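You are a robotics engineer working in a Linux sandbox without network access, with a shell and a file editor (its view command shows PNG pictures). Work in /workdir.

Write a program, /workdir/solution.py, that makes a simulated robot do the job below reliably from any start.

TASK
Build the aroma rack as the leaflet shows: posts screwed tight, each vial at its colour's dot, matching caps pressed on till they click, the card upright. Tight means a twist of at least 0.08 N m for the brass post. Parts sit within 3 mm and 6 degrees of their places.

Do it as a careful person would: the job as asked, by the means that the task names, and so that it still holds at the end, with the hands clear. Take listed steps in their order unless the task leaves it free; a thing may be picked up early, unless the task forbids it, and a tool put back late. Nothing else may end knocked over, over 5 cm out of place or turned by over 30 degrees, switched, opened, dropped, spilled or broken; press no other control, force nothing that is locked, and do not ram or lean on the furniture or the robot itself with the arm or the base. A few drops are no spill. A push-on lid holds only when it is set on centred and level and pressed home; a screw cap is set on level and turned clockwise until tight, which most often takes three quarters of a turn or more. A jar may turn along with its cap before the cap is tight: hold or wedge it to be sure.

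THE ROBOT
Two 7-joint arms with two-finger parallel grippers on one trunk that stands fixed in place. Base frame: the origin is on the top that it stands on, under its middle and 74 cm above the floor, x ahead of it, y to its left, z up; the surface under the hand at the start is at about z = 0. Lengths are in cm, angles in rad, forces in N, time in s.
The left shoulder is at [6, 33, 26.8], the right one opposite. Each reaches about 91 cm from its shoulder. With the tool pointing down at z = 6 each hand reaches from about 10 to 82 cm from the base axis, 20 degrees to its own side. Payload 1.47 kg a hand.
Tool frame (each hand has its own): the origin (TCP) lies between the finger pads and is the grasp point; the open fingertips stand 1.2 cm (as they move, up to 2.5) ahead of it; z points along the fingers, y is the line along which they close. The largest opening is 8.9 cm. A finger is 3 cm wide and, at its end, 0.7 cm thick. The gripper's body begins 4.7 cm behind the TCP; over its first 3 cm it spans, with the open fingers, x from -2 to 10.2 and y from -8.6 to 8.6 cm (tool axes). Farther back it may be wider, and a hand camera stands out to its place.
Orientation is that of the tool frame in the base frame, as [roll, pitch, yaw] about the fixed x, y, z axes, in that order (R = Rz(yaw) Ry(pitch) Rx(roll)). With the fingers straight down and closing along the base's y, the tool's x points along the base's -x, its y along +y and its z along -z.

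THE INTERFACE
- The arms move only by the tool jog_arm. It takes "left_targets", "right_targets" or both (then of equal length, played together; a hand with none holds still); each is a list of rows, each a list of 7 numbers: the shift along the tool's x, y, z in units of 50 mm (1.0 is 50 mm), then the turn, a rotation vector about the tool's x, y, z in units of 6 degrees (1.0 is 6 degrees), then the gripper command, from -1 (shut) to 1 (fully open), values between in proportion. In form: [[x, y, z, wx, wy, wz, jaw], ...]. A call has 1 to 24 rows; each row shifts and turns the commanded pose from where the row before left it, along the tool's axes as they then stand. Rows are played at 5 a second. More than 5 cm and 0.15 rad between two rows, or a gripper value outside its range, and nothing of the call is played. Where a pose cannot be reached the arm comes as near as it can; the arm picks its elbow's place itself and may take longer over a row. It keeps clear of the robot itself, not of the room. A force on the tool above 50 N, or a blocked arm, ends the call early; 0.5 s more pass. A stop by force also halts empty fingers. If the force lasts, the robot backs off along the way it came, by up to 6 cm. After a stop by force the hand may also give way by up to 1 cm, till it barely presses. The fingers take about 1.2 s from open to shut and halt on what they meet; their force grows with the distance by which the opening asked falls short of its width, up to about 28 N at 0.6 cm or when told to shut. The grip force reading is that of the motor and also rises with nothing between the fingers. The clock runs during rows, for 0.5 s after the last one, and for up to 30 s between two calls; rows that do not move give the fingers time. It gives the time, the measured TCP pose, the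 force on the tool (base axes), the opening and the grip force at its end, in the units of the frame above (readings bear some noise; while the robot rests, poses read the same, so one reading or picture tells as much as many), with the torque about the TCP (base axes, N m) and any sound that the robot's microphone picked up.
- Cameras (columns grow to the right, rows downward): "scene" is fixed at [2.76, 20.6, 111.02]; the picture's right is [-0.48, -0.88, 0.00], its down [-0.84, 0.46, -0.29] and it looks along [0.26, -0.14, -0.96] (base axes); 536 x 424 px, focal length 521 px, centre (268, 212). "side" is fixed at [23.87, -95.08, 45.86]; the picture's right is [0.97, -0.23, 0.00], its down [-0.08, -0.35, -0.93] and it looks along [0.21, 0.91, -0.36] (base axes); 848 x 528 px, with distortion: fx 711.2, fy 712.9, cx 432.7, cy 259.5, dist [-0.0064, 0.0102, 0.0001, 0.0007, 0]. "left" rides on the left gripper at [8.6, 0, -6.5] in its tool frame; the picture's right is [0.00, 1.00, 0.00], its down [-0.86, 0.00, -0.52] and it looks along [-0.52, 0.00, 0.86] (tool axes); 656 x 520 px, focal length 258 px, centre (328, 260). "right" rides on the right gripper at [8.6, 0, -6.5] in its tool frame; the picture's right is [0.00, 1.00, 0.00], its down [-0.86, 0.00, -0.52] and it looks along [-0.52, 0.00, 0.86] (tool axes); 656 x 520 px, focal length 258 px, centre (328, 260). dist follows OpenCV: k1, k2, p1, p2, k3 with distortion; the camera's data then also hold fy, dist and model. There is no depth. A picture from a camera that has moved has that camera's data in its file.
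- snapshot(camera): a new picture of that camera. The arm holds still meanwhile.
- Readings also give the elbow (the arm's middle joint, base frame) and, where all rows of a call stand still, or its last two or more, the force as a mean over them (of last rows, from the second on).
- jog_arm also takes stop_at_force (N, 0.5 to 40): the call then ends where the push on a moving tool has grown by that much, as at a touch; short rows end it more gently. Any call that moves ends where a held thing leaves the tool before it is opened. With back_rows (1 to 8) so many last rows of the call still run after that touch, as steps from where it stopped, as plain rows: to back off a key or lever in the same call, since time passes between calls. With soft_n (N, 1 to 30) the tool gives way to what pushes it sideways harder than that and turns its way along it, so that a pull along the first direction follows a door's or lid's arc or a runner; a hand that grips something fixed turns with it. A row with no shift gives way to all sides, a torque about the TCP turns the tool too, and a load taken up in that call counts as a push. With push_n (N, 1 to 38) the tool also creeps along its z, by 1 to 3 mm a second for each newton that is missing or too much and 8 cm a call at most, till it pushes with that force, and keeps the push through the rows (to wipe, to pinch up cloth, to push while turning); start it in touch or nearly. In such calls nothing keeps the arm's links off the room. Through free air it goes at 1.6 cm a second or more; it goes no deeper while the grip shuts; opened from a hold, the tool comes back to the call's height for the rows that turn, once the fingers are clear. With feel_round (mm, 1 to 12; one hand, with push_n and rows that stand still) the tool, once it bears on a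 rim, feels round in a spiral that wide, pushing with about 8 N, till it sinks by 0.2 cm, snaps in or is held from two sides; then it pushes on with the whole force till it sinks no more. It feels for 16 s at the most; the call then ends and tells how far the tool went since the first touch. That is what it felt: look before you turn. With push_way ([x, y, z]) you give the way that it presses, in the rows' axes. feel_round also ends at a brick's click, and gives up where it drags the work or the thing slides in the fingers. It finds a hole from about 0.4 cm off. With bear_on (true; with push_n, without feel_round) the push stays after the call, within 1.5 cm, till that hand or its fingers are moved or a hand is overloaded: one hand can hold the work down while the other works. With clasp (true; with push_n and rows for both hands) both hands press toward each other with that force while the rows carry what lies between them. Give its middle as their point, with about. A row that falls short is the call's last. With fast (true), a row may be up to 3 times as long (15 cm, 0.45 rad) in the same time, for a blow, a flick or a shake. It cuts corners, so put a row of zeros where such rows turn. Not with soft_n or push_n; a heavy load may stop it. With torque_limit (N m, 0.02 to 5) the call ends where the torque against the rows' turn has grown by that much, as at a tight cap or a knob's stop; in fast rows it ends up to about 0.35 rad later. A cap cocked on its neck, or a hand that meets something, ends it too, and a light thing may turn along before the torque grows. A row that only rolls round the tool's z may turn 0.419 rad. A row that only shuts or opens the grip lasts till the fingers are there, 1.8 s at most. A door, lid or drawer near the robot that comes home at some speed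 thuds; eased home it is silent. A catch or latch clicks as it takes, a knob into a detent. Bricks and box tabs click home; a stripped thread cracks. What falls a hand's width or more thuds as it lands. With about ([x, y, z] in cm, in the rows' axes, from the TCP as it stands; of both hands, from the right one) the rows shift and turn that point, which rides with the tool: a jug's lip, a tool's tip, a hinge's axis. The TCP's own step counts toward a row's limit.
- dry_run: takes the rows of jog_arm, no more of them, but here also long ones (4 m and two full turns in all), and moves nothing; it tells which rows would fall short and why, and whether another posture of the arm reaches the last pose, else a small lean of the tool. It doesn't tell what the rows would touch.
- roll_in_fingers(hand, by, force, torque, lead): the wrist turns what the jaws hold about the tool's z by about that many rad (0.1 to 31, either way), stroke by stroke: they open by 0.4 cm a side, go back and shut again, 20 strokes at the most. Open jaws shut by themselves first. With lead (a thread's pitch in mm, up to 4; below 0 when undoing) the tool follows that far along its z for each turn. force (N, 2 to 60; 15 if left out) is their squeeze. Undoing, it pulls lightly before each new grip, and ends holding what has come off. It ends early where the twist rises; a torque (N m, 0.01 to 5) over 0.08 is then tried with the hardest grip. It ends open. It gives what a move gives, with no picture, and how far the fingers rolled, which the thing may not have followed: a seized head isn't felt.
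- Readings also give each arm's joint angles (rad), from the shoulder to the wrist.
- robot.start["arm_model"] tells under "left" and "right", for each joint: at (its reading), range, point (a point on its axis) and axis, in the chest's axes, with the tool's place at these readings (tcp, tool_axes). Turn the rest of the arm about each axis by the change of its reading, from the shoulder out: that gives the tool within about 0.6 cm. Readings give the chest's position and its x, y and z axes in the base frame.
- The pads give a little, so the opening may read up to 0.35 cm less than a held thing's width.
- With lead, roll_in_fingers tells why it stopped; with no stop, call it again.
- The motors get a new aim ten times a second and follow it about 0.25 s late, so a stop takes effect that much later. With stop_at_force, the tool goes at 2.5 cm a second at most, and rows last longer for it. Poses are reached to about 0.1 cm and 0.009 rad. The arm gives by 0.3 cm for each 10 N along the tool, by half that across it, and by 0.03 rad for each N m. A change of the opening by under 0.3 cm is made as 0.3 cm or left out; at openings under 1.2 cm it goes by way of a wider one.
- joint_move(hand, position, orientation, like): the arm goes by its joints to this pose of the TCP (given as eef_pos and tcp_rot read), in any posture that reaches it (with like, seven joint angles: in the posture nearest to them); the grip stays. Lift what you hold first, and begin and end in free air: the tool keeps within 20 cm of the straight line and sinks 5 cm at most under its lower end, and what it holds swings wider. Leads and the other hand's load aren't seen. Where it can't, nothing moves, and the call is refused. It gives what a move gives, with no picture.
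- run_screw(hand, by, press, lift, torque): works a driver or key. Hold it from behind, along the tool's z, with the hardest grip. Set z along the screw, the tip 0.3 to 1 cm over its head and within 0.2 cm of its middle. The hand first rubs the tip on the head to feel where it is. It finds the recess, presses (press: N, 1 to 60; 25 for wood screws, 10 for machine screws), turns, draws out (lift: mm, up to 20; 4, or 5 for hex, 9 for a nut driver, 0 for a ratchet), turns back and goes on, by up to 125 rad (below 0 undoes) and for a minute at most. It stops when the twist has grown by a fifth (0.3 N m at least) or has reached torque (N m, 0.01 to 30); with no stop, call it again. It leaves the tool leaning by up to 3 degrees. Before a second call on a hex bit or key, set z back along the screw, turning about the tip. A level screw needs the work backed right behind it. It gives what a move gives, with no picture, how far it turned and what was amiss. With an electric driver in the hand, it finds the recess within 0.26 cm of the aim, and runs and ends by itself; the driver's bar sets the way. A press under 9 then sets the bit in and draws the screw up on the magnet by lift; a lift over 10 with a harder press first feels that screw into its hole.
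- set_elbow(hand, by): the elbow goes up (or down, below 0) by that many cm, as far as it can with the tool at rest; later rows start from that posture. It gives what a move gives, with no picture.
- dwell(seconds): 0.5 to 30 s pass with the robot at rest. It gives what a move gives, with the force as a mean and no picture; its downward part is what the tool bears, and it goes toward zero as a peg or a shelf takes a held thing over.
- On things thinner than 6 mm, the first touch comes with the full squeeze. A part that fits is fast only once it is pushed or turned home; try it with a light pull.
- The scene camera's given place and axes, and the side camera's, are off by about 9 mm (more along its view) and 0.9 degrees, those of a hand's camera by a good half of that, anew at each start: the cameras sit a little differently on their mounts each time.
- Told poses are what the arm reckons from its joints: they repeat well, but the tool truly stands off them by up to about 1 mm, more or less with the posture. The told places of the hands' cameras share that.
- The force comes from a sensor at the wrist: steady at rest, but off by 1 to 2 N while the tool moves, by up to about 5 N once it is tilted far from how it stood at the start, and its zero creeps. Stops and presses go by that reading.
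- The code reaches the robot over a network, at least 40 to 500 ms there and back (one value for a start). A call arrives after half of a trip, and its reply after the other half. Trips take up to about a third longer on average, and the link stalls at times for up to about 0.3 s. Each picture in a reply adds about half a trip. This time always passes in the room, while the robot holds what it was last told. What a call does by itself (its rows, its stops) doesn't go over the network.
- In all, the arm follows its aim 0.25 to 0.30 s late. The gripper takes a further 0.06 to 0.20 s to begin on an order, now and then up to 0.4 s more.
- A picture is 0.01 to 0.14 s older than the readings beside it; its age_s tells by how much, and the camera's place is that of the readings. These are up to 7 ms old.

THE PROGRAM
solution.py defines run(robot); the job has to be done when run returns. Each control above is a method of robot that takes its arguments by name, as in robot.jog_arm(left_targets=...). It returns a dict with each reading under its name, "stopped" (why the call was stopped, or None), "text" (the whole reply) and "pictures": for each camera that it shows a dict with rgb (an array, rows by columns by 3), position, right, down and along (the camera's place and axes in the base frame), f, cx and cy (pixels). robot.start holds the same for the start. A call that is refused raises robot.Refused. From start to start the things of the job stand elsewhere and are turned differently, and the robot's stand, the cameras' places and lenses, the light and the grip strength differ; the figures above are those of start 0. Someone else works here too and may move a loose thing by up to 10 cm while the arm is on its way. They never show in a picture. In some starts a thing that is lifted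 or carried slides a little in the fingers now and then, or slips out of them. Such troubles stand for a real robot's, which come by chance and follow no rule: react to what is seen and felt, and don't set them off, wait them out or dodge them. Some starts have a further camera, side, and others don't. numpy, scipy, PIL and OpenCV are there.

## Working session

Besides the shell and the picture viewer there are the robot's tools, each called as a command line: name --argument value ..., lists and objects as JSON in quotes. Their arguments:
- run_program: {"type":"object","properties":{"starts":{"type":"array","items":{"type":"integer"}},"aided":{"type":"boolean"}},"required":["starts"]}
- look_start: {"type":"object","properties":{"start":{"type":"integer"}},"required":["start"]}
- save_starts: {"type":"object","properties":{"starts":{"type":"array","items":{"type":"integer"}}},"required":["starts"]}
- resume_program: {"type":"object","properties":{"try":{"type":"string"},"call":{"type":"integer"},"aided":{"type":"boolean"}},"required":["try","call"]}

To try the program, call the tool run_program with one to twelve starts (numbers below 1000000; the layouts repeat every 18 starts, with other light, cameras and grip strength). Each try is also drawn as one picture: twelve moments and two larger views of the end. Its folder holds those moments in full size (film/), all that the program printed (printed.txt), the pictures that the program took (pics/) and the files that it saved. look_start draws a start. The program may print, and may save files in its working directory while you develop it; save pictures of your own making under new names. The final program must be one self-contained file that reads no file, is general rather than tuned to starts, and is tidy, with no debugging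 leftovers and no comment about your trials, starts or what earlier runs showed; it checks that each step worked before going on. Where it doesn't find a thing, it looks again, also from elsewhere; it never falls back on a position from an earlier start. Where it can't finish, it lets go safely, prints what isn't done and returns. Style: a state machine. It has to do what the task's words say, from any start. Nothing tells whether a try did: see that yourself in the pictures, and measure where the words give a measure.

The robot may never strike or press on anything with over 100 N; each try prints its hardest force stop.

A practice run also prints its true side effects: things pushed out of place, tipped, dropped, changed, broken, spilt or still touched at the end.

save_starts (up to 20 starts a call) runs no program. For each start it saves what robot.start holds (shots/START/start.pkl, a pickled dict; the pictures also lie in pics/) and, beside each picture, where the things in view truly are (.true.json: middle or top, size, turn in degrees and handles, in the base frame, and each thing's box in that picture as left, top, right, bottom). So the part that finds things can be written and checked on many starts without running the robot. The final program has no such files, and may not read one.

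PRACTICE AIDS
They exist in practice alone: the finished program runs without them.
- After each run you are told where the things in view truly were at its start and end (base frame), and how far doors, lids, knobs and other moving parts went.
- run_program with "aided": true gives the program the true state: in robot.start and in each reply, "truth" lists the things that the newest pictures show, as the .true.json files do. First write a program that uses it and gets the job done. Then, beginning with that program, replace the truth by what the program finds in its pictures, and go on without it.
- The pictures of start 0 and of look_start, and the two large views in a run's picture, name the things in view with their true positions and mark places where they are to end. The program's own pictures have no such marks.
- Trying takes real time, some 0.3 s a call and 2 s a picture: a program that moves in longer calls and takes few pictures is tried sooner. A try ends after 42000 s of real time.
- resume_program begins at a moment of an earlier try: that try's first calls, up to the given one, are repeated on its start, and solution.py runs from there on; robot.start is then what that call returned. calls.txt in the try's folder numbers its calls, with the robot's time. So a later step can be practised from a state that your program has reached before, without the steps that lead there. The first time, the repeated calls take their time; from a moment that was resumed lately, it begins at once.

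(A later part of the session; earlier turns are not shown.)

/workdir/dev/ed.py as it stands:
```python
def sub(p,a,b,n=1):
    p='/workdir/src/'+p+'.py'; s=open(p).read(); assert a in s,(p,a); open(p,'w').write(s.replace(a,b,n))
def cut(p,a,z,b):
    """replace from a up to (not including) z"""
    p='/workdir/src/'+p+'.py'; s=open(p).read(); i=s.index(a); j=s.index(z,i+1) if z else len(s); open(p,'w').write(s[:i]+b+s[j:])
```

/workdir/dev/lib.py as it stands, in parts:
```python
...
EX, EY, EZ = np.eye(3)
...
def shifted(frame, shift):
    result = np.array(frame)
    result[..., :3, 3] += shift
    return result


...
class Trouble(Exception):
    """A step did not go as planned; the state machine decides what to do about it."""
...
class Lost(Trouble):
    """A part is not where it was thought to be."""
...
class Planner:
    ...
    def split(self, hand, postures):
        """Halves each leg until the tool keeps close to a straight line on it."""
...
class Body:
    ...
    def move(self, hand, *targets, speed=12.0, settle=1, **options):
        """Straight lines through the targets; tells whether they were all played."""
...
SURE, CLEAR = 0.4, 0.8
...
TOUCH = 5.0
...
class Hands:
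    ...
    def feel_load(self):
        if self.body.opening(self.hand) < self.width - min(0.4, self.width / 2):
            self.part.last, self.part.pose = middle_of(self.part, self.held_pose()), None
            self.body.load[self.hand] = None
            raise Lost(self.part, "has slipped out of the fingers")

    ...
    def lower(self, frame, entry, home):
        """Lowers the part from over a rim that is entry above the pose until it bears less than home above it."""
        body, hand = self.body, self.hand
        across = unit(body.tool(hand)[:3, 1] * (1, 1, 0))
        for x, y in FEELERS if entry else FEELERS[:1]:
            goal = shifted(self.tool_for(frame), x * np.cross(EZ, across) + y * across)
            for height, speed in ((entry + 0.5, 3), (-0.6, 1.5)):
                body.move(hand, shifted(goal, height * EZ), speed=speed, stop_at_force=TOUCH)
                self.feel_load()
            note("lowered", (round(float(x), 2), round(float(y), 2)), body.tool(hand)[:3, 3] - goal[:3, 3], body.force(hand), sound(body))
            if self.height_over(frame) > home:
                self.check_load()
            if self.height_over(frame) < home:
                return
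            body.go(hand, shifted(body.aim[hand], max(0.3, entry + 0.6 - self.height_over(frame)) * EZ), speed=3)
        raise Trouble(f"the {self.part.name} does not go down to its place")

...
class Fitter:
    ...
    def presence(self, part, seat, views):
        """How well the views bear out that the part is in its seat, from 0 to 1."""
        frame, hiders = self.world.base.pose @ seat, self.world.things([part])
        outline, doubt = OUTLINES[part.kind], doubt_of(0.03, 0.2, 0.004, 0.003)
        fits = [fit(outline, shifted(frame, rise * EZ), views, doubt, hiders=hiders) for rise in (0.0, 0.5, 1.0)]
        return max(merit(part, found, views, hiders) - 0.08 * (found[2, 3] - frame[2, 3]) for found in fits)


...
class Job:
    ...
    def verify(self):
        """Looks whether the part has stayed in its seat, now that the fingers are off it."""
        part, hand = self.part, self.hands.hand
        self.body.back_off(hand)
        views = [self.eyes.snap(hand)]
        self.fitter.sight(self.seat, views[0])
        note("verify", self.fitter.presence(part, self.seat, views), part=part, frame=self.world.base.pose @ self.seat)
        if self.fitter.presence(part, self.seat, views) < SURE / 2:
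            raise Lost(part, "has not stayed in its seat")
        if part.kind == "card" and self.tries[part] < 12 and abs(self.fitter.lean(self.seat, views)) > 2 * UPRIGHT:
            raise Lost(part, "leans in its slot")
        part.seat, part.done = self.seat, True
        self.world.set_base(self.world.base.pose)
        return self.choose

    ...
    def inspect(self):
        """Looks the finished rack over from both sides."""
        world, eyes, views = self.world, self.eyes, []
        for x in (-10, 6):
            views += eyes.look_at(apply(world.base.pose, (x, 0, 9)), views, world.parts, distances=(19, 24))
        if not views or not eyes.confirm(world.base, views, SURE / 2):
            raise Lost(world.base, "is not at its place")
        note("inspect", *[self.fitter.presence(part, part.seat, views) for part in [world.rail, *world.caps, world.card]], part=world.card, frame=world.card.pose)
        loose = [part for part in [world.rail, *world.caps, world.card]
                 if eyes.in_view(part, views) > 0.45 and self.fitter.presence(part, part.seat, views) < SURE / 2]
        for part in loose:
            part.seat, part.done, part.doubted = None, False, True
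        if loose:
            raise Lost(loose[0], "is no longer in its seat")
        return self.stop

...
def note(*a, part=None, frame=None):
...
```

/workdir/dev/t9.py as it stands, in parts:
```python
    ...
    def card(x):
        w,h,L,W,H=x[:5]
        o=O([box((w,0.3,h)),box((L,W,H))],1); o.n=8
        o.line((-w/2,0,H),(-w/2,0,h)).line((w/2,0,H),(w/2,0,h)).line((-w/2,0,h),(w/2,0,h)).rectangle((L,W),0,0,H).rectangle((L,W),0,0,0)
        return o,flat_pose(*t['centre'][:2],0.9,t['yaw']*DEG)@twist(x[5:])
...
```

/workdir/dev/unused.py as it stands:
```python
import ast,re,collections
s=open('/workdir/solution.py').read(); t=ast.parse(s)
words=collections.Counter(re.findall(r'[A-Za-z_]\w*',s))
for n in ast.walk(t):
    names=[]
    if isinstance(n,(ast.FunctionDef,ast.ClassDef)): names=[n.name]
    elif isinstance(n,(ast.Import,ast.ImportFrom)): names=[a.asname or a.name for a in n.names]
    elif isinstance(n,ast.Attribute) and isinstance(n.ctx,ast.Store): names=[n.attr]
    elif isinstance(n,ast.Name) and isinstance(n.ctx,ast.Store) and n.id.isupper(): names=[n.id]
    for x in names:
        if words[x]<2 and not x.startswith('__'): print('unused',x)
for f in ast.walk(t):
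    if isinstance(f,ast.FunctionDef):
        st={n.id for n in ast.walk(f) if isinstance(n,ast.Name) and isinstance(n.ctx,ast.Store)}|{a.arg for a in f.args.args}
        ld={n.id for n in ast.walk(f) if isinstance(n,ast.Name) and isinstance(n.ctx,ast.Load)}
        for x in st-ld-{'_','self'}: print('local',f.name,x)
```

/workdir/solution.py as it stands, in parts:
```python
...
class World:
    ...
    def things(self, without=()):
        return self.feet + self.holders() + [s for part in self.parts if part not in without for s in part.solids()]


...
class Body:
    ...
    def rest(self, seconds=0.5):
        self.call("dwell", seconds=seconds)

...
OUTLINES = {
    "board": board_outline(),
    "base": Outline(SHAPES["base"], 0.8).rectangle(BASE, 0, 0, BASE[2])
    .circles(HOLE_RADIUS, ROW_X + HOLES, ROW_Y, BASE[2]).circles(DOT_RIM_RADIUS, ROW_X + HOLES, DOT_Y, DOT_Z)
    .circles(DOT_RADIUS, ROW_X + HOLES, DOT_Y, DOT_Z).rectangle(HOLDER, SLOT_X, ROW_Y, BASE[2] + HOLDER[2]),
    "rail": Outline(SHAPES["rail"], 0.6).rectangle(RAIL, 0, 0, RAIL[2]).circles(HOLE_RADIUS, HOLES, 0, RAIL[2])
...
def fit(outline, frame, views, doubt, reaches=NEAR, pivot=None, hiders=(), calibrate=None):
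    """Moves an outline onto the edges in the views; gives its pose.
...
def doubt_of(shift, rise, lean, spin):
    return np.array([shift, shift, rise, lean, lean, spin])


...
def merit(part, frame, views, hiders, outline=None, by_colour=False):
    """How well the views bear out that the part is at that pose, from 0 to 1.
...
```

```bash
cd /workdir; grep -H "lowered" runs/0{29,30,42,44}_*/log.txt | python3 -c "
import sys,re
rows=[]
for l in sys.stdin:
    m=re.search(r'lowered\s+\(([^)]*)\)\s+\[([^\]]*)\]',l)
    if m:
        z=float(m.group(2).replace(',',' ').split()[2])
        rows.append((z,l.strip()[:220]))
rows.sort()
print(len(rows))
for r in rows[:8]: print(r[1])
"; cat src/b_arm.py | sed -n 1,30p; grep -n "class Trouble" -A22 src/*.py | head -40
```

```text
151
runs/044_start435/log.txt:[108 222s p31] lowered (0.0, 0.0) [-0.03  0.03 -0.12] [0.  0.5 0.1] left joints allow a turn about the tool's z of: [6.109, -1.396]
runs/044_start437/log.txt:[311 758s p90] lowered (0.0, 0.0) [ 0.    0.03 -0.11] [ 0.  -0.6  0.8] right joints allow a turn about the tool's z of: [4.887, -2.793]
runs/044_start437/log.txt:[332 793s p97] lowered (0.0, 0.0) [-0.01  0.05 -0.1 ] [ 0.  -0.1  0. ] right joints allow a turn about the tool's z of: [4.887, -2.793]
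runs/044_start435/log.txt:[187 463s p52] lowered (0.0, 0.0) [ 0.06  0.01 -0.08] [-0.2  0.1 -0.4] left joints allow a turn about the tool's z of: [4.363, -5.236]
runs/044_start437/log.txt:[268 676s p76] lowered (0.0, 0.0) [ 0.06  0.1  -0.07] [ 0.  -0.6  0.5] right joints allow a turn about the tool's z of: [4.887, -1.047]
runs/044_start439/log.txt:[260 588s p75] lowered (0.0, 0.0) [ 0.06 -0.05 -0.07] [-0.1  0.7  0.3] left joints allow a turn about the tool's z of: [0.873, -5.236]
runs/044_start439/log.txt:[553 1186s p161] lowered (0.0, 0.0) [-0.01 -0.03 -0.06] [-0.7 -0.7  0.3] right joints allow a turn about the tool's z of: [1.396, -6.109]
runs/044_start441/log.txt:[341 809s p94] lowered (0.0, 0.0) [ 0.1  -0.03 -0.06] [-0.6 -0.4  0.6] right joints allow a turn about the tool's z of: [0.873, -5.934]

# ---------------------------------------------------------------------------------------------
# The robot's body: kinematics and covering spheres
# ---------------------------------------------------------------------------------------------

OPEN = 8.9
# Spheres of the right arm's links with all joints at zero, from its foot: link, x, y, z, radius.
# The left arm is its mirror image.
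LINK_SPHERES = np.array([
    (1, 0, 0.5, 20, 4.9), (1, 0, 1.0, 26.8, 5.4), (2, 0, 5.0, 26.8, 5.2),
    (2, 0, 9.3, 26.3, 5.2), (2, 0, 9.3, 32.5, 4.8), (2, 0, 9.0, 38.5, 5.0), (2, 0, 4.5, 38.5, 4.9),
    (2, 0, 0, 39, 4.9), (2, 0, 0, 45, 4.7), (3, 1.5, -0.5, 50.5, 4.8), (3, 5.25, 0, 56.1, 5.0),
    (4, 5.25, -4.5, 56.1, 4.8), (4, 5.25, -9, 56.1, 4.8), (4, 1.5, -9, 61, 4.5),
    (4, -2.5, -8.5, 66, 4.6), (4, -2.5, -4.5, 66.5, 4.5), (4, -2.5, 0, 67, 4.6),
    (4, -2.5, 0, 72.5, 4.3), (5, -2.5, -0.5, 77.5, 4.4), (5, -2.5, -5, 81.5, 3.6),
    (5, -2.5, -8.5, 85.5, 3.4), (5, -2.5, -8.5, 90.3, 4.2), (6, -2.5, -4, 90.3, 4.2),
    (6, -2.5, 0.5, 90.3, 4.3), (6, -6.5, 0, 89.5, 4.2), (6, -10.1, 0, 88.5, 4.4),
    (6, -10.1, 0, 94, 4.2), (6, -10.1, 0, 97.5, 4.2)], float)
FOOT_RADIUS, COLUMN_RADIUS = 6.4, 4.9


def reach_of_tips(opening):
    """How far the fingertips stand ahead of the TCP: they swing on 5.5 cm links."""
    return math.sqrt(5.5 ** 2 - (opening / 2 - 0.89) ** 2) - 3.01


def hand_spheres(opening):
    """Spheres (x, y, z, radius) that cover gripper and camera in the tool frame."""
    tip, pad = reach_of_tips(opening), opening / 2
    finger = [(x, pad + 0.32, tip - back, 0.33) for x in np.linspace(-1.2, 1.2, 5)
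src/d_plan.py:11:class Trouble(Exception):
src/d_plan.py-12-    """A step did not go as planned; the state machine decides what to do about it."""
src/d_plan.py-13-
src/d_plan.py-14-
src/d_plan.py-15-class NoWay(Trouble):
src/d_plan.py-16-    """An arm cannot get where it should; it has not moved against anything."""
src/d_plan.py-17-
src/d_plan.py-18-
src/d_plan.py-19-class Lost(Trouble):
src/d_plan.py-20-    """A part is not where it was thought to be."""
src/d_plan.py-21-
src/d_plan.py-22-    def __init__(self, part, why):
src/d_plan.py-23-        super().__init__(f"the {part.name} {why}")
src/d_plan.py-24-        self.part = part
src/d_plan.py-25-
src/d_plan.py-26-
src/d_plan.py-27-class Hopeless(Trouble):
src/d_plan.py-28-    """Trying again would not help."""
src/d_plan.py-29-
src/d_plan.py-30-
src/d_plan.py-31-class Planner:
src/d_plan.py-32-    """Finds postures and ways that keep an arm, its hand and its load clear of everything."""
src/d_plan.py-33-
```

```bash
cd /workdir; grep -H "lowered" runs/0*/log.txt runs/0*/printed.txt 2>/dev/null| python3 -c "
import sys,re
rows=[]
for l in sys.stdin:
    m=re.search(r'lowered\s+\(([^)]*)\)\s+\[([^\]]*)\]',l)
    if m:
        z=float(m.group(2).replace(',',' ').split()[2])
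        rows.append((z,l.strip()[:160]))
rows.sort()
print(len(rows))
for r in rows[:8]: print(r[1])
"; ls runs | cut -d_ -f1 | uniq -c | tr '\n' ' '; ls runs/044_start435
```

```text
236
runs/044_start435/log.txt:[108 222s p31] lowered (0.0, 0.0) [-0.03  0.03 -0.12] [0.  0.5 0.1] left joints allow a turn about the tool's z of: [6.109, -1.396]
runs/044_start437/log.txt:[311 758s p90] lowered (0.0, 0.0) [ 0.    0.03 -0.11] [ 0.  -0.6  0.8] right joints allow a turn about the tool's z of: [4.887, -2.793
runs/044_start437/log.txt:[332 793s p97] lowered (0.0, 0.0) [-0.01  0.05 -0.1 ] [ 0.  -0.1  0. ] right joints allow a turn about the tool's z of: [4.887, -2.793
runs/044_start435/log.txt:[187 463s p52] lowered (0.0, 0.0) [ 0.06  0.01 -0.08] [-0.2  0.1 -0.4] left joints allow a turn about the tool's z of: [4.363, -5.236]
runs/044_start437/log.txt:[268 676s p76] lowered (0.0, 0.0) [ 0.06  0.1  -0.07] [ 0.  -0.6  0.5] right joints allow a turn about the tool's z of: [4.887, -1.047
runs/044_start439/log.txt:[260 588s p75] lowered (0.0, 0.0) [ 0.06 -0.05 -0.07] [-0.1  0.7  0.3] left joints allow a turn about the tool's z of: [0.873, -5.236]
runs/044_start439/log.txt:[553 1186s p161] lowered (0.0, 0.0) [-0.01 -0.03 -0.06] [-0.7 -0.7  0.3] right joints allow a turn about the tool's z of: [1.396, -6.1
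runs/044_start441/log.txt:[341 809s p94] lowered (0.0, 0.0) [ 0.1  -0.03 -0.06] [-0.6 -0.4  0.6] right joints allow a turn about the tool's z of: [0.873, -5.934
      1 002       1 003       1 004       2 006      12 007       6 008       2 009       1 010       1 011       1 012       1 013       1 014       1 015       2 016       2 017       2 018       2 019       4 020      12 021       1 022       1 023      12 024       6 025       1 026       1 027      12 028      10 029      10 030       1 031       1 032       1 033       1 034       1 035       1 036       1 037       1 038       1 039       1 040       1 041       8 042       1 043       8 044      10 045       1 046 calls.txt
film
film.png
log.txt
pics
printed.txt
solution.py
state.pkl
```

```bash
cd /workdir/dev; cat ed.py; PYTHONPATH=. python - <<'E'
from ed import *
sub('j_hands','''            for height, speed in ((entry + 0.5, 3), (-0.6, 1.5)):
                body.move(hand, shifted(goal, height * EZ), speed=speed, stop_at_force=TOUCH)
                self.feel_load()
''','''            for height, speed in ((entry + 0.5, 3), (-0.9, 1.5)):
                unhindered = body.move(hand, shifted(goal, height * EZ), speed=speed, stop_at_force=TOUCH)
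                self.feel_load()
            if unhindered:
                raise Trouble(f"the {self.part.name} finds nothing to rest on")
''')
sub('z_job','''        if self.fitter.presence(part, self.seat, views) < SURE / 2:
            raise Lost(part, "has not stayed''','''        if not self.fitter.is_seated(part, self.seat, views):
            raise Lost(part, "has not stayed''')
sub('z_job','''> 0.45 and self.fitter.presence(part, part.seat, views) < SURE / 2]''','''> 0.45 and not self.fitter.is_seated(part, part.seat, views)]''')
E
grep -n "presence" ../src/*.py; sed -n 1,60p t64.py
```

```text
def sub(p,a,b,n=1):
    p='/workdir/src/'+p+'.py'; s=open(p).read(); assert a in s,(p,a); open(p,'w').write(s.replace(a,b,n))
def cut(p,a,z,b):
    """replace from a up to (not including) z"""
    p='/workdir/src/'+p+'.py'; s=open(p).read(); i=s.index(a); j=s.index(z,i+1) if z else len(s); open(p,'w').write(s[:i]+b+s[j:])
../src/k_fit.py:138:    def presence(self, part, seat, views):
../src/z_job.py:161:        note("verify", self.fitter.presence(part, self.seat, views), part=part, frame=self.world.base.pose @ self.seat)
../src/z_job.py:206:        note("inspect", *[self.fitter.presence(part, part.seat, views) for part in [world.rail, *world.caps, world.card]], part=world.card, frame=world.card.pose)
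from ds import *
import re,glob,collections
rng=np.random.default_rng(int(sys.argv[1])); KINDS=sys.argv[2].split(','); N=int(sys.argv[3]); right=collections.defaultdict(list); wrong=collections.defaultdict(list); t0=time.time(); calls=0
for d in sorted(glob.glob('/workdir/runs/044_*')+glob.glob('/workdir/runs/042_*'))[int(sys.argv[1])%2::2]:
    run=d.split('/')[-1]; S=states(run); log=open(d+'/log.txt').read(); seen=set()
    for m in re.finditer(r'p(\d+)\] confirm (.*?) (0\.\d\d) ',log):
        p,name,sc=int(m.group(1)),m.group(2),float(m.group(3))
        if (p,name) in seen or p+1 not in S: continue
        seen.add((p,name)); s=S[p]; w,pl=world_at(s); part=[q for q in w.parts if q.name==name][0]
        if part.kind not in KINDS or part.pose is None or sc<0.3: continue
        if part.kind=='base' and rng.random()>0.3: continue
        if s['load']:
            held=[q for q in w.parts if q.name==s['load'][0]][0]; held.pose=view_of(s).tool@s['load'][1]
        e=eyes_of(w); V=[view_of(s)]; start=part.pose; s0,f0=e.refit(part,V); key=part.kind+('*' if s['load'] else '')
        right[key].append((s0,length(f0[:3,3]-start[:3,3]),run,p))
        for k in range(N):
            way=level(rng.uniform(0,7)) if k%2 else unit(start[:3,0 if part.kind not in PAINTED else 2]*(1,1,0)+1e-6)*rng.choice([-1,1])+rng.normal(0,0.08,3)*(1,1,0)
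            w.place(part,shifted(start,way*rng.uniform(1,10))); sc,f=e.refit(part,V); calls+=1
            wrong[key].append((sc,length(middle_of(part,f)-middle_of(part,f0)),k%2))
            if sc>0.35 and wrong[key][-1][1]>0.3: print(" ",key,run[4:],p,"true %.2f got %.2f"%(s0,sc),"from",(inverse(f0)@w.parts[w.parts.index(part)].pose)[:2,3],"to",(inverse(f0)@f)[:2,3],"%.1f deg"%(gap(f0,f)[1]/DEG))
for k in sorted(right):
    r=np.array([x[:2] for x in right[k]]); x=np.array(wrong[k]); bad=x[x[:,1]>0.3]
    print(k,len(r),'right pct',np.percentile(r[:,0],[0,5,50]),'moved>0.5:',[(a[2][4:],a[3]) for a in right[k] if a[1]>0.5][:4],'| fixed',f'{1-len(bad)/len(x):.2f}','wrong>0.2/0.3/0.4/0.5/0.6 along',[f'{(bad[bad[:,2]==0,0]>t).sum()/len(x)*2:.2f}' for t in (0.2,0.3,0.4,0.5,0.6)],'any way',[f'{(bad[bad[:,2]==1,0]>t).sum()/len(x)*2:.2f}' for t in (0.2,0.3,0.4,0.5,0.6)])
print((time.time()-t0)/calls)
```

```bash
cd /workdir/dev; PYTHONPATH=. python - <<'E'
from ed import *
cut('k_fit','    def presence(self',None,'''    def is_seated(self, part, seat, views):
        """Whether the views bear out that the part is in its seat; the pale card shows less well than the rest."""
        frame, hiders = self.world.base.pose @ seat, self.world.things([part])
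        outline, doubt = OUTLINES[part.kind], doubt_of(0.03, 0.2, 0.004, 0.003)
        fits = [fit(outline, shifted(frame, rise * EZ), views, doubt, hiders=hiders) for rise in (0.0, 0.5, 1.0)]
        score = max(merit(part, found, views, hiders) - 0.08 * (found[2, 3] - frame[2, 3]) for found in fits)
        note("seated", part.name, score, part=part, frame=frame)
        return score > (SURE / 2 if part.kind == "card" else SURE)
''')
sub('z_job','''        note("verify", self.fitter.presence(part, self.seat, views), part=part, frame=self.world.base.pose @ self.seat)
''','')
sub('z_job','''        note("inspect", *[self.fitter.presence(part, part.seat, views) for part in [world.rail, *world.caps, world.card]], part=world.card, frame=world.card.pose)
''','')
E
cd ..; tail -c 600 src/k_fit.py; cat dev/tro.sh; dev/build.sh final; python dev/unused.py; awk 'length>120' solution.py; cp solution.py data/final_047.py; dev/build.sh dev
```

```text
ar out that the part is in its seat; the pale card shows less well than the rest."""
        frame, hiders = self.world.base.pose @ seat, self.world.things([part])
        outline, doubt = OUTLINES[part.kind], doubt_of(0.03, 0.2, 0.004, 0.003)
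        fits = [fit(outline, shifted(frame, rise * EZ), views, doubt, hiders=hiders) for rise in (0.0, 0.5, 1.0)]
        score = max(merit(part, found, views, hiders) - 0.08 * (found[2, 3] - frame[2, 3]) for found in fits)
        note("seated", part.name, score, part=part, frame=frame)
        return score > (SURE / 2 if part.kind == "card" else SURE)
#!/bin/bash
for d in /workdir/runs/$1*; do echo "== $(basename $d)"; grep -aE "TROUBLE|doubt|visit|touched|REVISIT|PUSH|detect|guided|lowered \(\([^0]|lowered.*0\.[12]\)" $d/log.txt | grep -v "has slipped" | sed -e 's/np.float64//g; s/; the commanded.*//; s/was stopped: stopped[^:]*:/:/; s/  */ /g' | cut -c1-130 | head -${2:-14}; done
```

run_program --starts '[454,469,471,473,475,477]' --aided true

```text
start 454: the program ran to its end; ended at 1226 s after 556 calls; force stops 0; side effects: none; picture: runs/047_start454/film.png
truly, at the start (base frame, cm): aroma rack base middle [18.9, -3.2, 2.6], turned -89.0 degrees; holed rail middle [35.4, 5.8, 1.4], turned -107.0 degrees; cherry vial middle [31.8, 22.6, 5.8], turned -89.0 degrees; lemon vial middle [28.7, 29.6, 5.8], turned -89.0 degrees; mint vial middle [38.8, 22.8, 5.8], turned -89.0 degrees; violet vial middle [21.7, 29.4, 5.8], turned -89.0 degrees; pepper vial middle [35.7, 29.7, 5.8], turned -89.0 degrees; key card middle [44.8, -30.1, 5.4], turned -89.0 degrees; brass post middle [19.8, 19.3, 1.7], turned -130.0 degrees; brass post middle [23.2, -29.2, 1.7], turned -53.0 degrees; red vial cap middle [28.9, -37.9, 1.8], turned 83.0 degrees; yellow vial cap middle [31.9, -20.6, 1.8], turned -105.0 degrees; green vial cap middle [41.4, -33.5, 1.8], turned -13.0 degrees; purple vial cap middle [39.3, -27.2, 1.8], turned -89.0 degrees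; black vial cap middle [22.9, -34.5, 1.8], turned -89.0 degrees; beige work board middle [34.8, -2.3, 1.6], turned -89.0 degrees
truly, at the end (base frame, cm): aroma rack base middle [23.8, -2.7, 2.6], turned -89.0 degrees; holed rail middle [24.1, 1.2, 7.8], turned 91.0 degrees; cherry vial middle [23.9, 10.1, 7.0], turned 152.0 degrees; lemon vial middle [24.0, 5.7, 7.0], turned 152.0 degrees; mint vial middle [24.1, 1.3, 7.0], turned 168.0 degrees; violet vial middle [24.2, -3.1, 7.0], turned -133.0 degrees; pepper vial middle [24.2, -7.5, 7.0], turned -105.0 degrees; key card middle [24.4, -17.0, 7.6], turned -89.0 degrees; brass post middle [24.2, -11.3, 5.9], turned 53.0 degrees; brass post middle [23.9, 13.9, 5.9], turned -155.0 degrees; red vial cap middle [23.9, 10.1, 11.6], turned 54.0 degrees; yellow vial cap middle [24.0, 5.7, 11.6], turned -75.0 degrees; green vial cap middle [24.1, 1.3, 11.6], turned 107.0 degrees; purple vial cap middle [24.2, -3.1, 11.6], turned -58.0 degrees; black vial cap middle [24.2, -7.5, 11.6], turned -28.0 degrees
The aroma rack is built.

start 469: the program ran to its end; ended at 1426 s after 701 calls; force stops 1, the hardest at 62 N; side effects: none; picture: runs/047_start469/film.png
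truly, at the start (base frame, cm): aroma rack base middle [15.1, 0.4, 2.6], turned 98.0 degrees; holed rail middle [44.7, 11.6, 1.4], turned -44.0 degrees; cherry vial middle [27.1, 26.4, 5.8], turned -91.0 degrees; lemon vial middle [24.1, 33.4, 5.8], turned -91.0 degrees; mint vial middle [34.1, 26.3, 5.8], turned -91.0 degrees; violet vial middle [17.1, 33.5, 5.8], turned -91.0 degrees; pepper vial middle [31.1, 33.3, 5.8], turned -91.0 degrees; key card middle [38.5, -26.8, 5.4], turned -91.0 degrees; brass post middle [9.7, 24.0, 0.8], turned 116.0 degrees; brass post middle [9.1, -21.3, 0.8], turned -86.0 degrees; red vial cap middle [22.9, -32.0, 1.8], turned 49.0 degrees; yellow vial cap middle [26.6, -23.6, 1.8], turned -91.0 degrees; green vial cap middle [30.5, -30.7, 1.8], turned -91.0 degrees; purple vial cap middle [33.1, -23.7, 1.8], turned -91.0 degrees; black vial cap middle [17.6, -35.0, 1.8], turned 111.0 degrees; beige work board middle [29.3, 1.3, 1.6], turned -91.0 degrees
truly, at the end (base frame, cm): aroma rack base middle [28.2, 1.2, 2.6], turned 99.0 degrees; holed rail middle [28.6, -2.8, 7.8], turned 99.0 degrees; cherry vial middle [29.9, -11.5, 7.0], turned -84.0 degrees; lemon vial middle [29.2, -7.1, 7.0], turned 12.0 degrees; mint vial middle [28.5, -2.8, 7.0], turned -115.0 degrees; violet vial middle [27.9, 1.6, 7.0], turned 174.0 degrees; pepper vial middle [27.2, 5.9, 7.0], turned 158.0 degrees; key card middle [36.5, -21.4, 1.7], turned -89.0 degrees; brass post middle [30.4, -15.2, 5.9], turned -128.0 degrees; brass post middle [26.6, 9.7, 5.9], turned -80.0 degrees; red vial cap middle [29.9, -11.5, 11.6], turned -3.0 degrees; yellow vial cap middle [29.2, -7.1, 11.6], turned 23.0 degrees; green vial cap middle [28.5, -2.8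, 11.6], turned -52.0 degrees; purple vial cap middle [27.9, 1.6, 11.6], turned -172.0 degrees; black vial cap middle [27.2, 5.9, 11.6], turned 44.0 degrees
Not done (the card could not be fitted): card.

start 471: the program ran to its end; ended at 1261 s after 568 calls; force stops 0; side effects: none; picture: runs/047_start471/film.png
truly, at the start (base frame, cm): aroma rack base middle [20.4, 2.2, 2.6], turned -90.0 degrees; holed rail middle [33.0, -1.2, 1.4], turned 85.0 degrees; cherry vial middle [28.2, 27.2, 5.8], turned -90.0 degrees; lemon vial middle [25.2, 34.2, 5.8], turned -90.0 degrees; mint vial middle [35.2, 27.2, 5.8], turned -90.0 degrees; violet vial middle [18.2, 34.2, 5.8], turned -90.0 degrees; pepper vial middle [32.2, 34.2, 5.8], turned -90.0 degrees; key card middle [40.2, -25.8, 5.4], turned -90.0 degrees; brass post middle [12.8, 24.7, 1.1], turned -145.0 degrees; brass post middle [21.3, -19.5, 1.7], turned 150.0 degrees; red vial cap middle [25.2, -29.8, 1.8], turned -90.0 degrees; yellow vial cap middle [26.1, -21.6, 1.8], turned -93.0 degrees; green vial cap middle [30.4, -33.8, 1.8], turned 11.0 degrees; purple vial cap middle [32.6, -26.1, 1.8], turned -67.0 degrees; black vial cap middle [18.2, -29.8, 1.8], turned -90.0 degrees; beige work board middle [30.7, 2.2, 1.6], turned -90.0 degrees
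truly, at the end (base frame, cm): aroma rack base middle [20.3, 2.2, 2.6], turned -90.0 degrees; holed rail middle [20.7, 6.2, 7.8], turned 90.0 degrees; cherry vial middle [20.7, 15.0, 7.0], turned 14.0 degrees; lemon vial middle [20.7, 10.6, 7.0], turned 60.0 degrees; mint vial middle [20.6, 6.2, 7.0], turned 92.0 degrees; violet vial middle [20.7, 1.7, 7.0], turned -61.0 degrees; pepper vial middle [20.6, -2.6, 7.0], turned -121.0 degrees; key card middle [20.6, -12.1, 7.6], turned -90.0 degrees; brass post middle [20.6, 18.8, 5.9], turned 130.0 degrees; brass post middle [20.6, -6.4, 5.9], turned 12.0 degrees; red vial cap middle [20.7, 15.0, 11.6], turned 135.0 degrees; yellow vial cap middle [20.7, 10.6, 11.6], turned -18.0 degrees; green vial cap middle [20.6, 6.2, 11.6], turned -65.0 degrees; purple vial cap middle [20.7, 1.7, 11.6], turned -172.0 degrees; black vial cap middle [20.6, -2.6, 11.6], turned -120.0 degrees
The aroma rack is built.

start 473: the program ran to its end; ended at 1198 s after 606 calls; force stops 0; side effects: none; picture: runs/047_start473/film.png
truly, at the start (base frame, cm): aroma rack base middle [20.4, -7.8, 2.6], turned -90.0 degrees; holed rail middle [41.1, 2.6, 1.4], turned 139.0 degrees; cherry vial middle [28.2, 17.2, 5.8], turned -90.0 degrees; lemon vial middle [25.2, 24.2, 5.8], turned -90.0 degrees; mint vial middle [35.2, 17.2, 5.8], turned -90.0 degrees; violet vial middle [18.2, 24.2, 5.8], turned -90.0 degrees; pepper vial middle [32.2, 24.2, 5.8], turned -90.0 degrees; key card middle [40.2, -35.8, 5.4], turned -90.0 degrees; brass post middle [10.9, 14.3, 0.8], turned 102.0 degrees; brass post middle [21.2, -35.9, 1.7], turned -32.0 degrees; red vial cap middle [25.3, -44.1, 1.8], turned -147.0 degrees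; yellow vial cap middle [27.4, -34.1, 1.8], turned 100.0 degrees; green vial cap middle [36.4, -39.8, 1.8], turned -91.0 degrees; purple vial cap middle [36.5, -34.6, 1.8], turned 64.0 degrees; black vial cap middle [18.2, -39.8, 1.8], turned -90.0 degrees; beige work board middle [30.7, -7.8, 1.6], turned -90.0 degrees
truly, at the end (base frame, cm): aroma rack base middle [20.4, -7.9, 2.6], turned -91.0 degrees; holed rail middle [20.7, -3.9, 7.8], turned -91.0 degrees; cherry vial middle [20.9, 5.0, 7.0], turned -59.0 degrees; lemon vial middle [20.8, 0.5, 7.0], turned -106.0 degrees; mint vial middle [20.7, -3.8, 7.0], turned 105.0 degrees; violet vial middle [20.7, -8.2, 7.0], turned 44.0 degrees; pepper vial middle [20.6, -12.6, 7.0], turned -135.0 degrees; key card middle [20.5, -22.1, 7.6], turned -90.0 degrees; brass post middle [20.6, -16.5, 5.9], turned -153.0 degrees; brass post middle [20.8, 8.7, 5.9], turned -170.0 degrees; red vial cap middle [20.9, 5.0, 11.6], turned -13.0 degrees; yellow vial cap middle [20.8, 0.5, 11.6], turned 55.0 degrees; green vial cap middle [20.7, -3.8, 11.6], turned 164.0 degrees; purple vial cap middle [20.7, -8.2, 11.6], turned -177.0 degrees; black vial cap middle [20.6, -12.6, 11.6], turned 180.0 degrees
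The aroma rack is built.

start 475: the program ran to its end; ended at 1381 s after 631 calls; force stops 0; side effects: none; picture: runs/047_start475/film.png
truly, at the start (base frame, cm): aroma rack base middle [15.6, -6.8, 2.3], turned -102.0 degrees; holed rail middle [49.8, -5.2, 1.4], turned -121.0 degrees; cherry vial middle [33.2, 12.2, 5.8], turned -90.0 degrees; lemon vial middle [30.2, 19.2, 5.8], turned -90.0 degrees; mint vial middle [40.2, 12.2, 5.8], turned -90.0 degrees; violet vial middle [23.2, 19.2, 5.8], turned -90.0 degrees; pepper vial middle [37.2, 19.2, 5.8], turned -90.0 degrees; key card middle [45.2, -40.8, 5.4], turned -90.0 degrees; brass post middle [26.4, 9.0, 1.7], turned -71.0 degrees; brass post middle [17.5, -31.1, 0.8], turned -81.0 degrees; red vial cap middle [30.2, -44.8, 1.8], turned -90.0 degrees; yellow vial cap middle [34.8, -35.0, 1.8], turned 51.0 degrees; green vial cap middle [37.1, -43.0, 1.8], turned 73.0 degrees; purple vial cap middle [39.7, -37.8, 1.8], turned -90.0 degrees; black vial cap middle [9.0, -43.2, 0.9], turned 92.0 degrees; beige work board middle [35.7, -12.8, 1.6], turned -90.0 degrees
truly, at the end (base frame, cm): aroma rack base middle [30.5, -12.7, 2.6], turned -100.0 degrees; holed rail middle [31.6, -8.8, 7.8], turned -100.0 degrees; cherry vial middle [33.1, -0.2, 7.0], turned 33.0 degrees; lemon vial middle [32.3, -4.5, 7.0], turned -126.0 degrees; mint vial middle [31.6, -8.8, 7.0], turned -25.0 degrees; violet vial middle [30.8, -13.2, 7.0], turned -57.0 degrees; pepper vial middle [30.0, -17.5, 7.0], turned -70.0 degrees; key card middle [28.2, -26.8, 7.6], turned -100.0 degrees; brass post middle [33.7, 3.5, 5.9], turned -118.0 degrees; brass post middle [29.2, -21.3, 5.9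], turned -127.0 degrees; red vial cap middle [33.1, -0.2, 11.6], turned 125.0 degrees; yellow vial cap middle [32.3, -4.5, 11.6], turned -36.0 degrees; green vial cap middle [31.6, -8.8, 11.6], turned 123.0 degrees; purple vial cap middle [30.8, -13.2, 11.6], turned 34.0 degrees; black vial cap middle [30.0, -17.5, 11.6], turned -40.0 degrees
The aroma rack is built.

start 477: the program ran to its end; ended at 1277 s after 608 calls; force stops 0; side effects: none; picture: runs/047_start477/film.png
truly, at the start (base frame, cm): aroma rack base middle [20.4, 2.2, 2.6], turned -90.0 degrees; holed rail middle [46.7, 12.6, 1.4], turned 40.0 degrees; cherry vial middle [28.2, 27.2, 5.8], turned -90.0 degrees; lemon vial middle [25.2, 34.2, 5.8], turned -90.0 degrees; mint vial middle [35.2, 27.2, 5.8], turned -90.0 degrees; violet vial middle [18.2, 34.2, 5.8], turned -90.0 degrees; pepper vial middle [32.2, 34.2, 5.8], turned -90.0 degrees; key card middle [40.2, -25.8, 5.4], turned -90.0 degrees; brass post middle [12.2, 22.8, 0.8], turned 115.0 degrees; brass post middle [12.0, -19.6, 1.0], turned 138.0 degrees; red vial cap middle [25.2, -29.8, 1.8], turned -90.0 degrees; yellow vial cap middle [28.0, -25.4, 1.8], turned 24.0 degrees; green vial cap middle [32.3, -32.4, 1.8], turned -148.0 degrees; purple vial cap middle [34.7, -22.8, 1.8], turned -90.0 degrees; black vial cap middle [18.2, -29.8, 1.8], turned -90.0 degrees; beige work board middle [30.7, 2.2, 1.6], turned -90.0 degrees
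truly, at the end (base frame, cm): aroma rack base middle [25.7, 2.0, 2.6], turned -91.0 degrees; holed rail middle [26.1, 6.0, 7.8], turned 89.0 degrees; cherry vial middle [26.2, 14.7, 7.0], turned -106.0 degrees; lemon vial middle [26.2, 10.3, 7.0], turned 165.0 degrees; mint vial middle [26.1, 6.0, 7.0], turned 89.0 degrees; violet vial middle [26.1, 1.6, 7.0], turned -1.0 degrees; pepper vial middle [26.0, -2.8, 7.0], turned 76.0 degrees; key card middle [26.0, -12.4, 7.6], turned -91.0 degrees; brass post middle [26.2, 18.6, 5.9], turned 51.0 degrees; brass post middle [25.9, -6.6, 5.9], turned 58.0 degrees; red vial cap middle [26.2, 14.7, 11.6], turned -150.0 degrees; yellow vial cap middle [26.2, 10.3, 11.6], turned 23.0 degrees; green vial cap middle [26.1, 6.0, 11.6], turned 136.0 degrees; purple vial cap middle [26.1, 1.6, 11.6], turned -1.0 degrees; black vial cap middle [26.1, -2.8, 11.6], turned -151.0 degrees
The aroma rack is built.
```

```bash
cd /workdir; cp data/final_047.py solution.py; dev/tro.sh 047 8; grep -n "PLAN card" runs/047_start469/log.txt | head -1
```

```text
== 047_start454
[537 1195s p153] guided 0.41 
[543 1203s p154] guided 0.41 
== 047_start469
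[586 1182s p164] TROUBLE insert the right arm : the held thing left the tool
[608 1226s p170] TROUBLE take the card is not between the fingers 
[616 1237s p172] PUSH card left 0.54 [-6.52 -2.54 0. ] 
[631 1268s p175] PUSH card left 0.57 [-6.53 -2.53 0. ] 
[646 1301s p178] PUSH card left 0.56 [-6.52 -2.54 0. ] 
[661 1333s p181] PUSH card left 0.56 [-6.52 -2.54 0. ] 
[676 1366s p184] PUSH card left 0.54 [-6.52 -2.54 0. ] 
[691 1398s p187] PUSH card left 0.56 [-6.52 -2.54 0. ] 
== 047_start471
[78 131s p24] detect black vial 0.55 [32.4 34.32 0.88] | err [ 0.2 0.06 -0.07] tilt 0 est 0.7
[214 609s p58] TROUBLE take the rail has left its place 
[329 833s p90] TROUBLE take joint_move was refused: it found no way there; nothing moved 
[334 836s p90] TROUBLE take joint_move was refused: it found no way there; nothing moved 
[554 1235s p153] guided 0.40 
== 047_start473
[105 179s p30] TROUBLE set_down the left arm : the held thing left the tool
[111 187s p32] detect post 1 0.76 [ 26.67 -27.22 1.74] | err [-0.01 0.06 0.06] tilt 90 est 89.6
[184 402s p52] TROUBLE take the right hand : the held thing left the tool
[192 412s p54] detect post 2 0.67 [11.41 11.6 0.98] | err [0.02 0.04 0.08] tilt 90 est 92.1
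== 047_start475
[85 148s p24] detect post 2 0.45 [ 16.67 -28.25 0.48] | err [-0.35 0.11 0.01] tilt 90 est 83.3
[263 606s p74] TROUBLE take the left hand : the held thing left the tool
[271 620s p76] detect post 2 0.80 [ 39.71 -25.01 0.93] | err [ 0.01 -0. 0.03] tilt 0 est 0.2
== 047_start477
[558 1209s p159] guided 0.39 
[564 1216s p160] guided 0.39 
[570 1224s p161] guided 0.39 
[576 1231s p162] guided 0.43 
[582 1239s p163] guided 0.27 
[588 1247s p164] guided 0.39 
[594 1254s p165] guided 0.39 
260:[570 1156s p160] PLAN card seat right 0.90 0.00 0.32 6.00 
```

```bash
cd /workdir; n=$(grep -n "PLAN card" runs/047_start469/log.txt | head -1 | cut -d: -f1); tail -n +$n runs/047_start469/log.txt | sed -e 's/right joints allow.*//; s/left joints allow.*//; s/  */ /g' | cut -c1-230 | head -120
```

```text
[570 1156s p160] PLAN card seat right 0.90 0.00 0.32 6.00 
[576 1168s p161] confirm card 0.54 [ 0.07 -0.08 0. ] | err [0.14 0.01 0.01] tilt 0 est 0.1
[579 1174s p162] confirm card 0.55 [-0.03 -0.05 0. ] | err [ 0.11 -0.04 0.01] tilt 0 est 0.2
[581 1177s p162] grip 0.24 24.70 [ 0.49 0.12 -0.05] 
[582 1177s p163] in hand 0.53 [ 0.01 -0. -0. ] [-0.11 -0.01 0.01] 0.24 | err [ 0.14 -0.03 0.05] tilt 0 est 0.1 true in hand [ 0.06 -0.06 3.45]
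[585 1180s p164] in hand 0.58 [-0. -0. -0.01] [ 0.01 -0.02 -0.05] 0.24 | err [ 0.09 -0.11 0.05] tilt 0 est 0.1 true in hand [ 0.15 -0.01 3.45]
[586 1182s p164] TROUBLE insert the right arm was stopped: stopped (right hand): the held thing left the tool; the commanded pose is now the measured one 
[586 1182s p164] TROUBLE put_back the card has slipped out of the fingers 
[592 1192s p166] confirm base 0.69 [0.08 0.09 0.01] | err [ 0.06 0.04 -0.53] tilt 0 est 0.3
[598 1203s p168] PLAN card [[-0. -1. 0. ] [41.41 9.65 1.05]] left 1.17 0.00 0.90 9.06 
[602 1214s p169] confirm card 0.87 [-0.16 -0.07 -0.03] | err [-0.01 -0.04 0.1 ] tilt 102 est 101.6
[605 1221s p170] confirm card 0.82 [-0. -0. -0.04] | err [-0.01 -0.05 0.08] tilt 102 est 101.3
[608 1226s p170] grip 0.00 21.80 [ 0.5 -1.92 8.56] 
[608 1226s p170] TROUBLE take the card is not between the fingers 
[616 1237s p172] confirm card 0.16 [ 0.14 0. -0.06] | err [-0.17 -2.89 0.18] tilt 90 est 101.8
[616 1237s p172] PUSH card left 0.54 [-6.52 -2.54 0. ] 
[620 1245s p173] confirm card 0.91 [-0.03 -0.02 -0.03] | err [-0.11 -0.14 0.04] tilt 90 est 89.8
[622 1256s p173] pushed 0.97 
[631 1268s p175] confirm card 0.08 [ 0.01 -0. 0.04] | err [-6.42 -2.6 0.1 ] tilt 90 est 89.8
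[631 1268s p175] PUSH card left 0.57 [-6.53 -2.53 0. ] 
[635 1278s p176] confirm card 0.91 [-0.03 -0.02 -0.04] | err [-0.11 -0.14 0.03] tilt 90 est 89.9
[637 1288s p176] pushed 0.99 
[646 1301s p178] confirm card 0.07 [ 0.01 -0.01 0.01] | err [-6.56 -2.65 0.09] tilt 90 est 89.8
[646 1301s p178] PUSH card left 0.56 [-6.52 -2.54 0. ] 
[650 1310s p179] confirm card 0.90 [-0.01 -0.05 -0.05] | err [-0.09 -0.17 0.05] tilt 90 est 89.9
[652 1320s p179] pushed 0.99 
[661 1333s p181] confirm card 0.08 [-0. 0.14 0.01] | err [-6.43 -2.43 0.12] tilt 90 est 89.7
[661 1333s p181] PUSH card left 0.56 [-6.52 -2.54 0. ] 
[665 1343s p182] confirm card 0.90 [-0.03 -0.04 -0.04] | err [ 0. -0.05 0.04] tilt 90 est 89.9
[667 1353s p182] pushed 0.99 
[676 1366s p184] confirm card 0.08 [-0.01 0.14 0.02] | err [-6.44 -2.45 0.12] tilt 90 est 89.7
[676 1366s p184] PUSH card left 0.54 [-6.52 -2.54 0. ] 
[680 1376s p185] confirm card 0.90 [-0.03 -0.03 -0.04] | err [-0.02 -0.07 0.04] tilt 90 est 89.8
[682 1386s p185] pushed 0.99 
[691 1398s p187] confirm card 0.08 [-0. 0.15 0.02] | err [-6.46 -2.45 0.11] tilt 90 est 89.7
[691 1398s p187] PUSH card left 0.56 [-6.52 -2.54 0. ] 
[695 1408s p188] confirm card 0.90 [-0.03 -0.05 -0.03] | err [-0.02 -0.07 0.04] tilt 90 est 89.9
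[697 1418s p188] pushed 0.99 
[699 1422s p188] TROUBLE choose the card could not be fitted 
[701 1426s p188] END 
```

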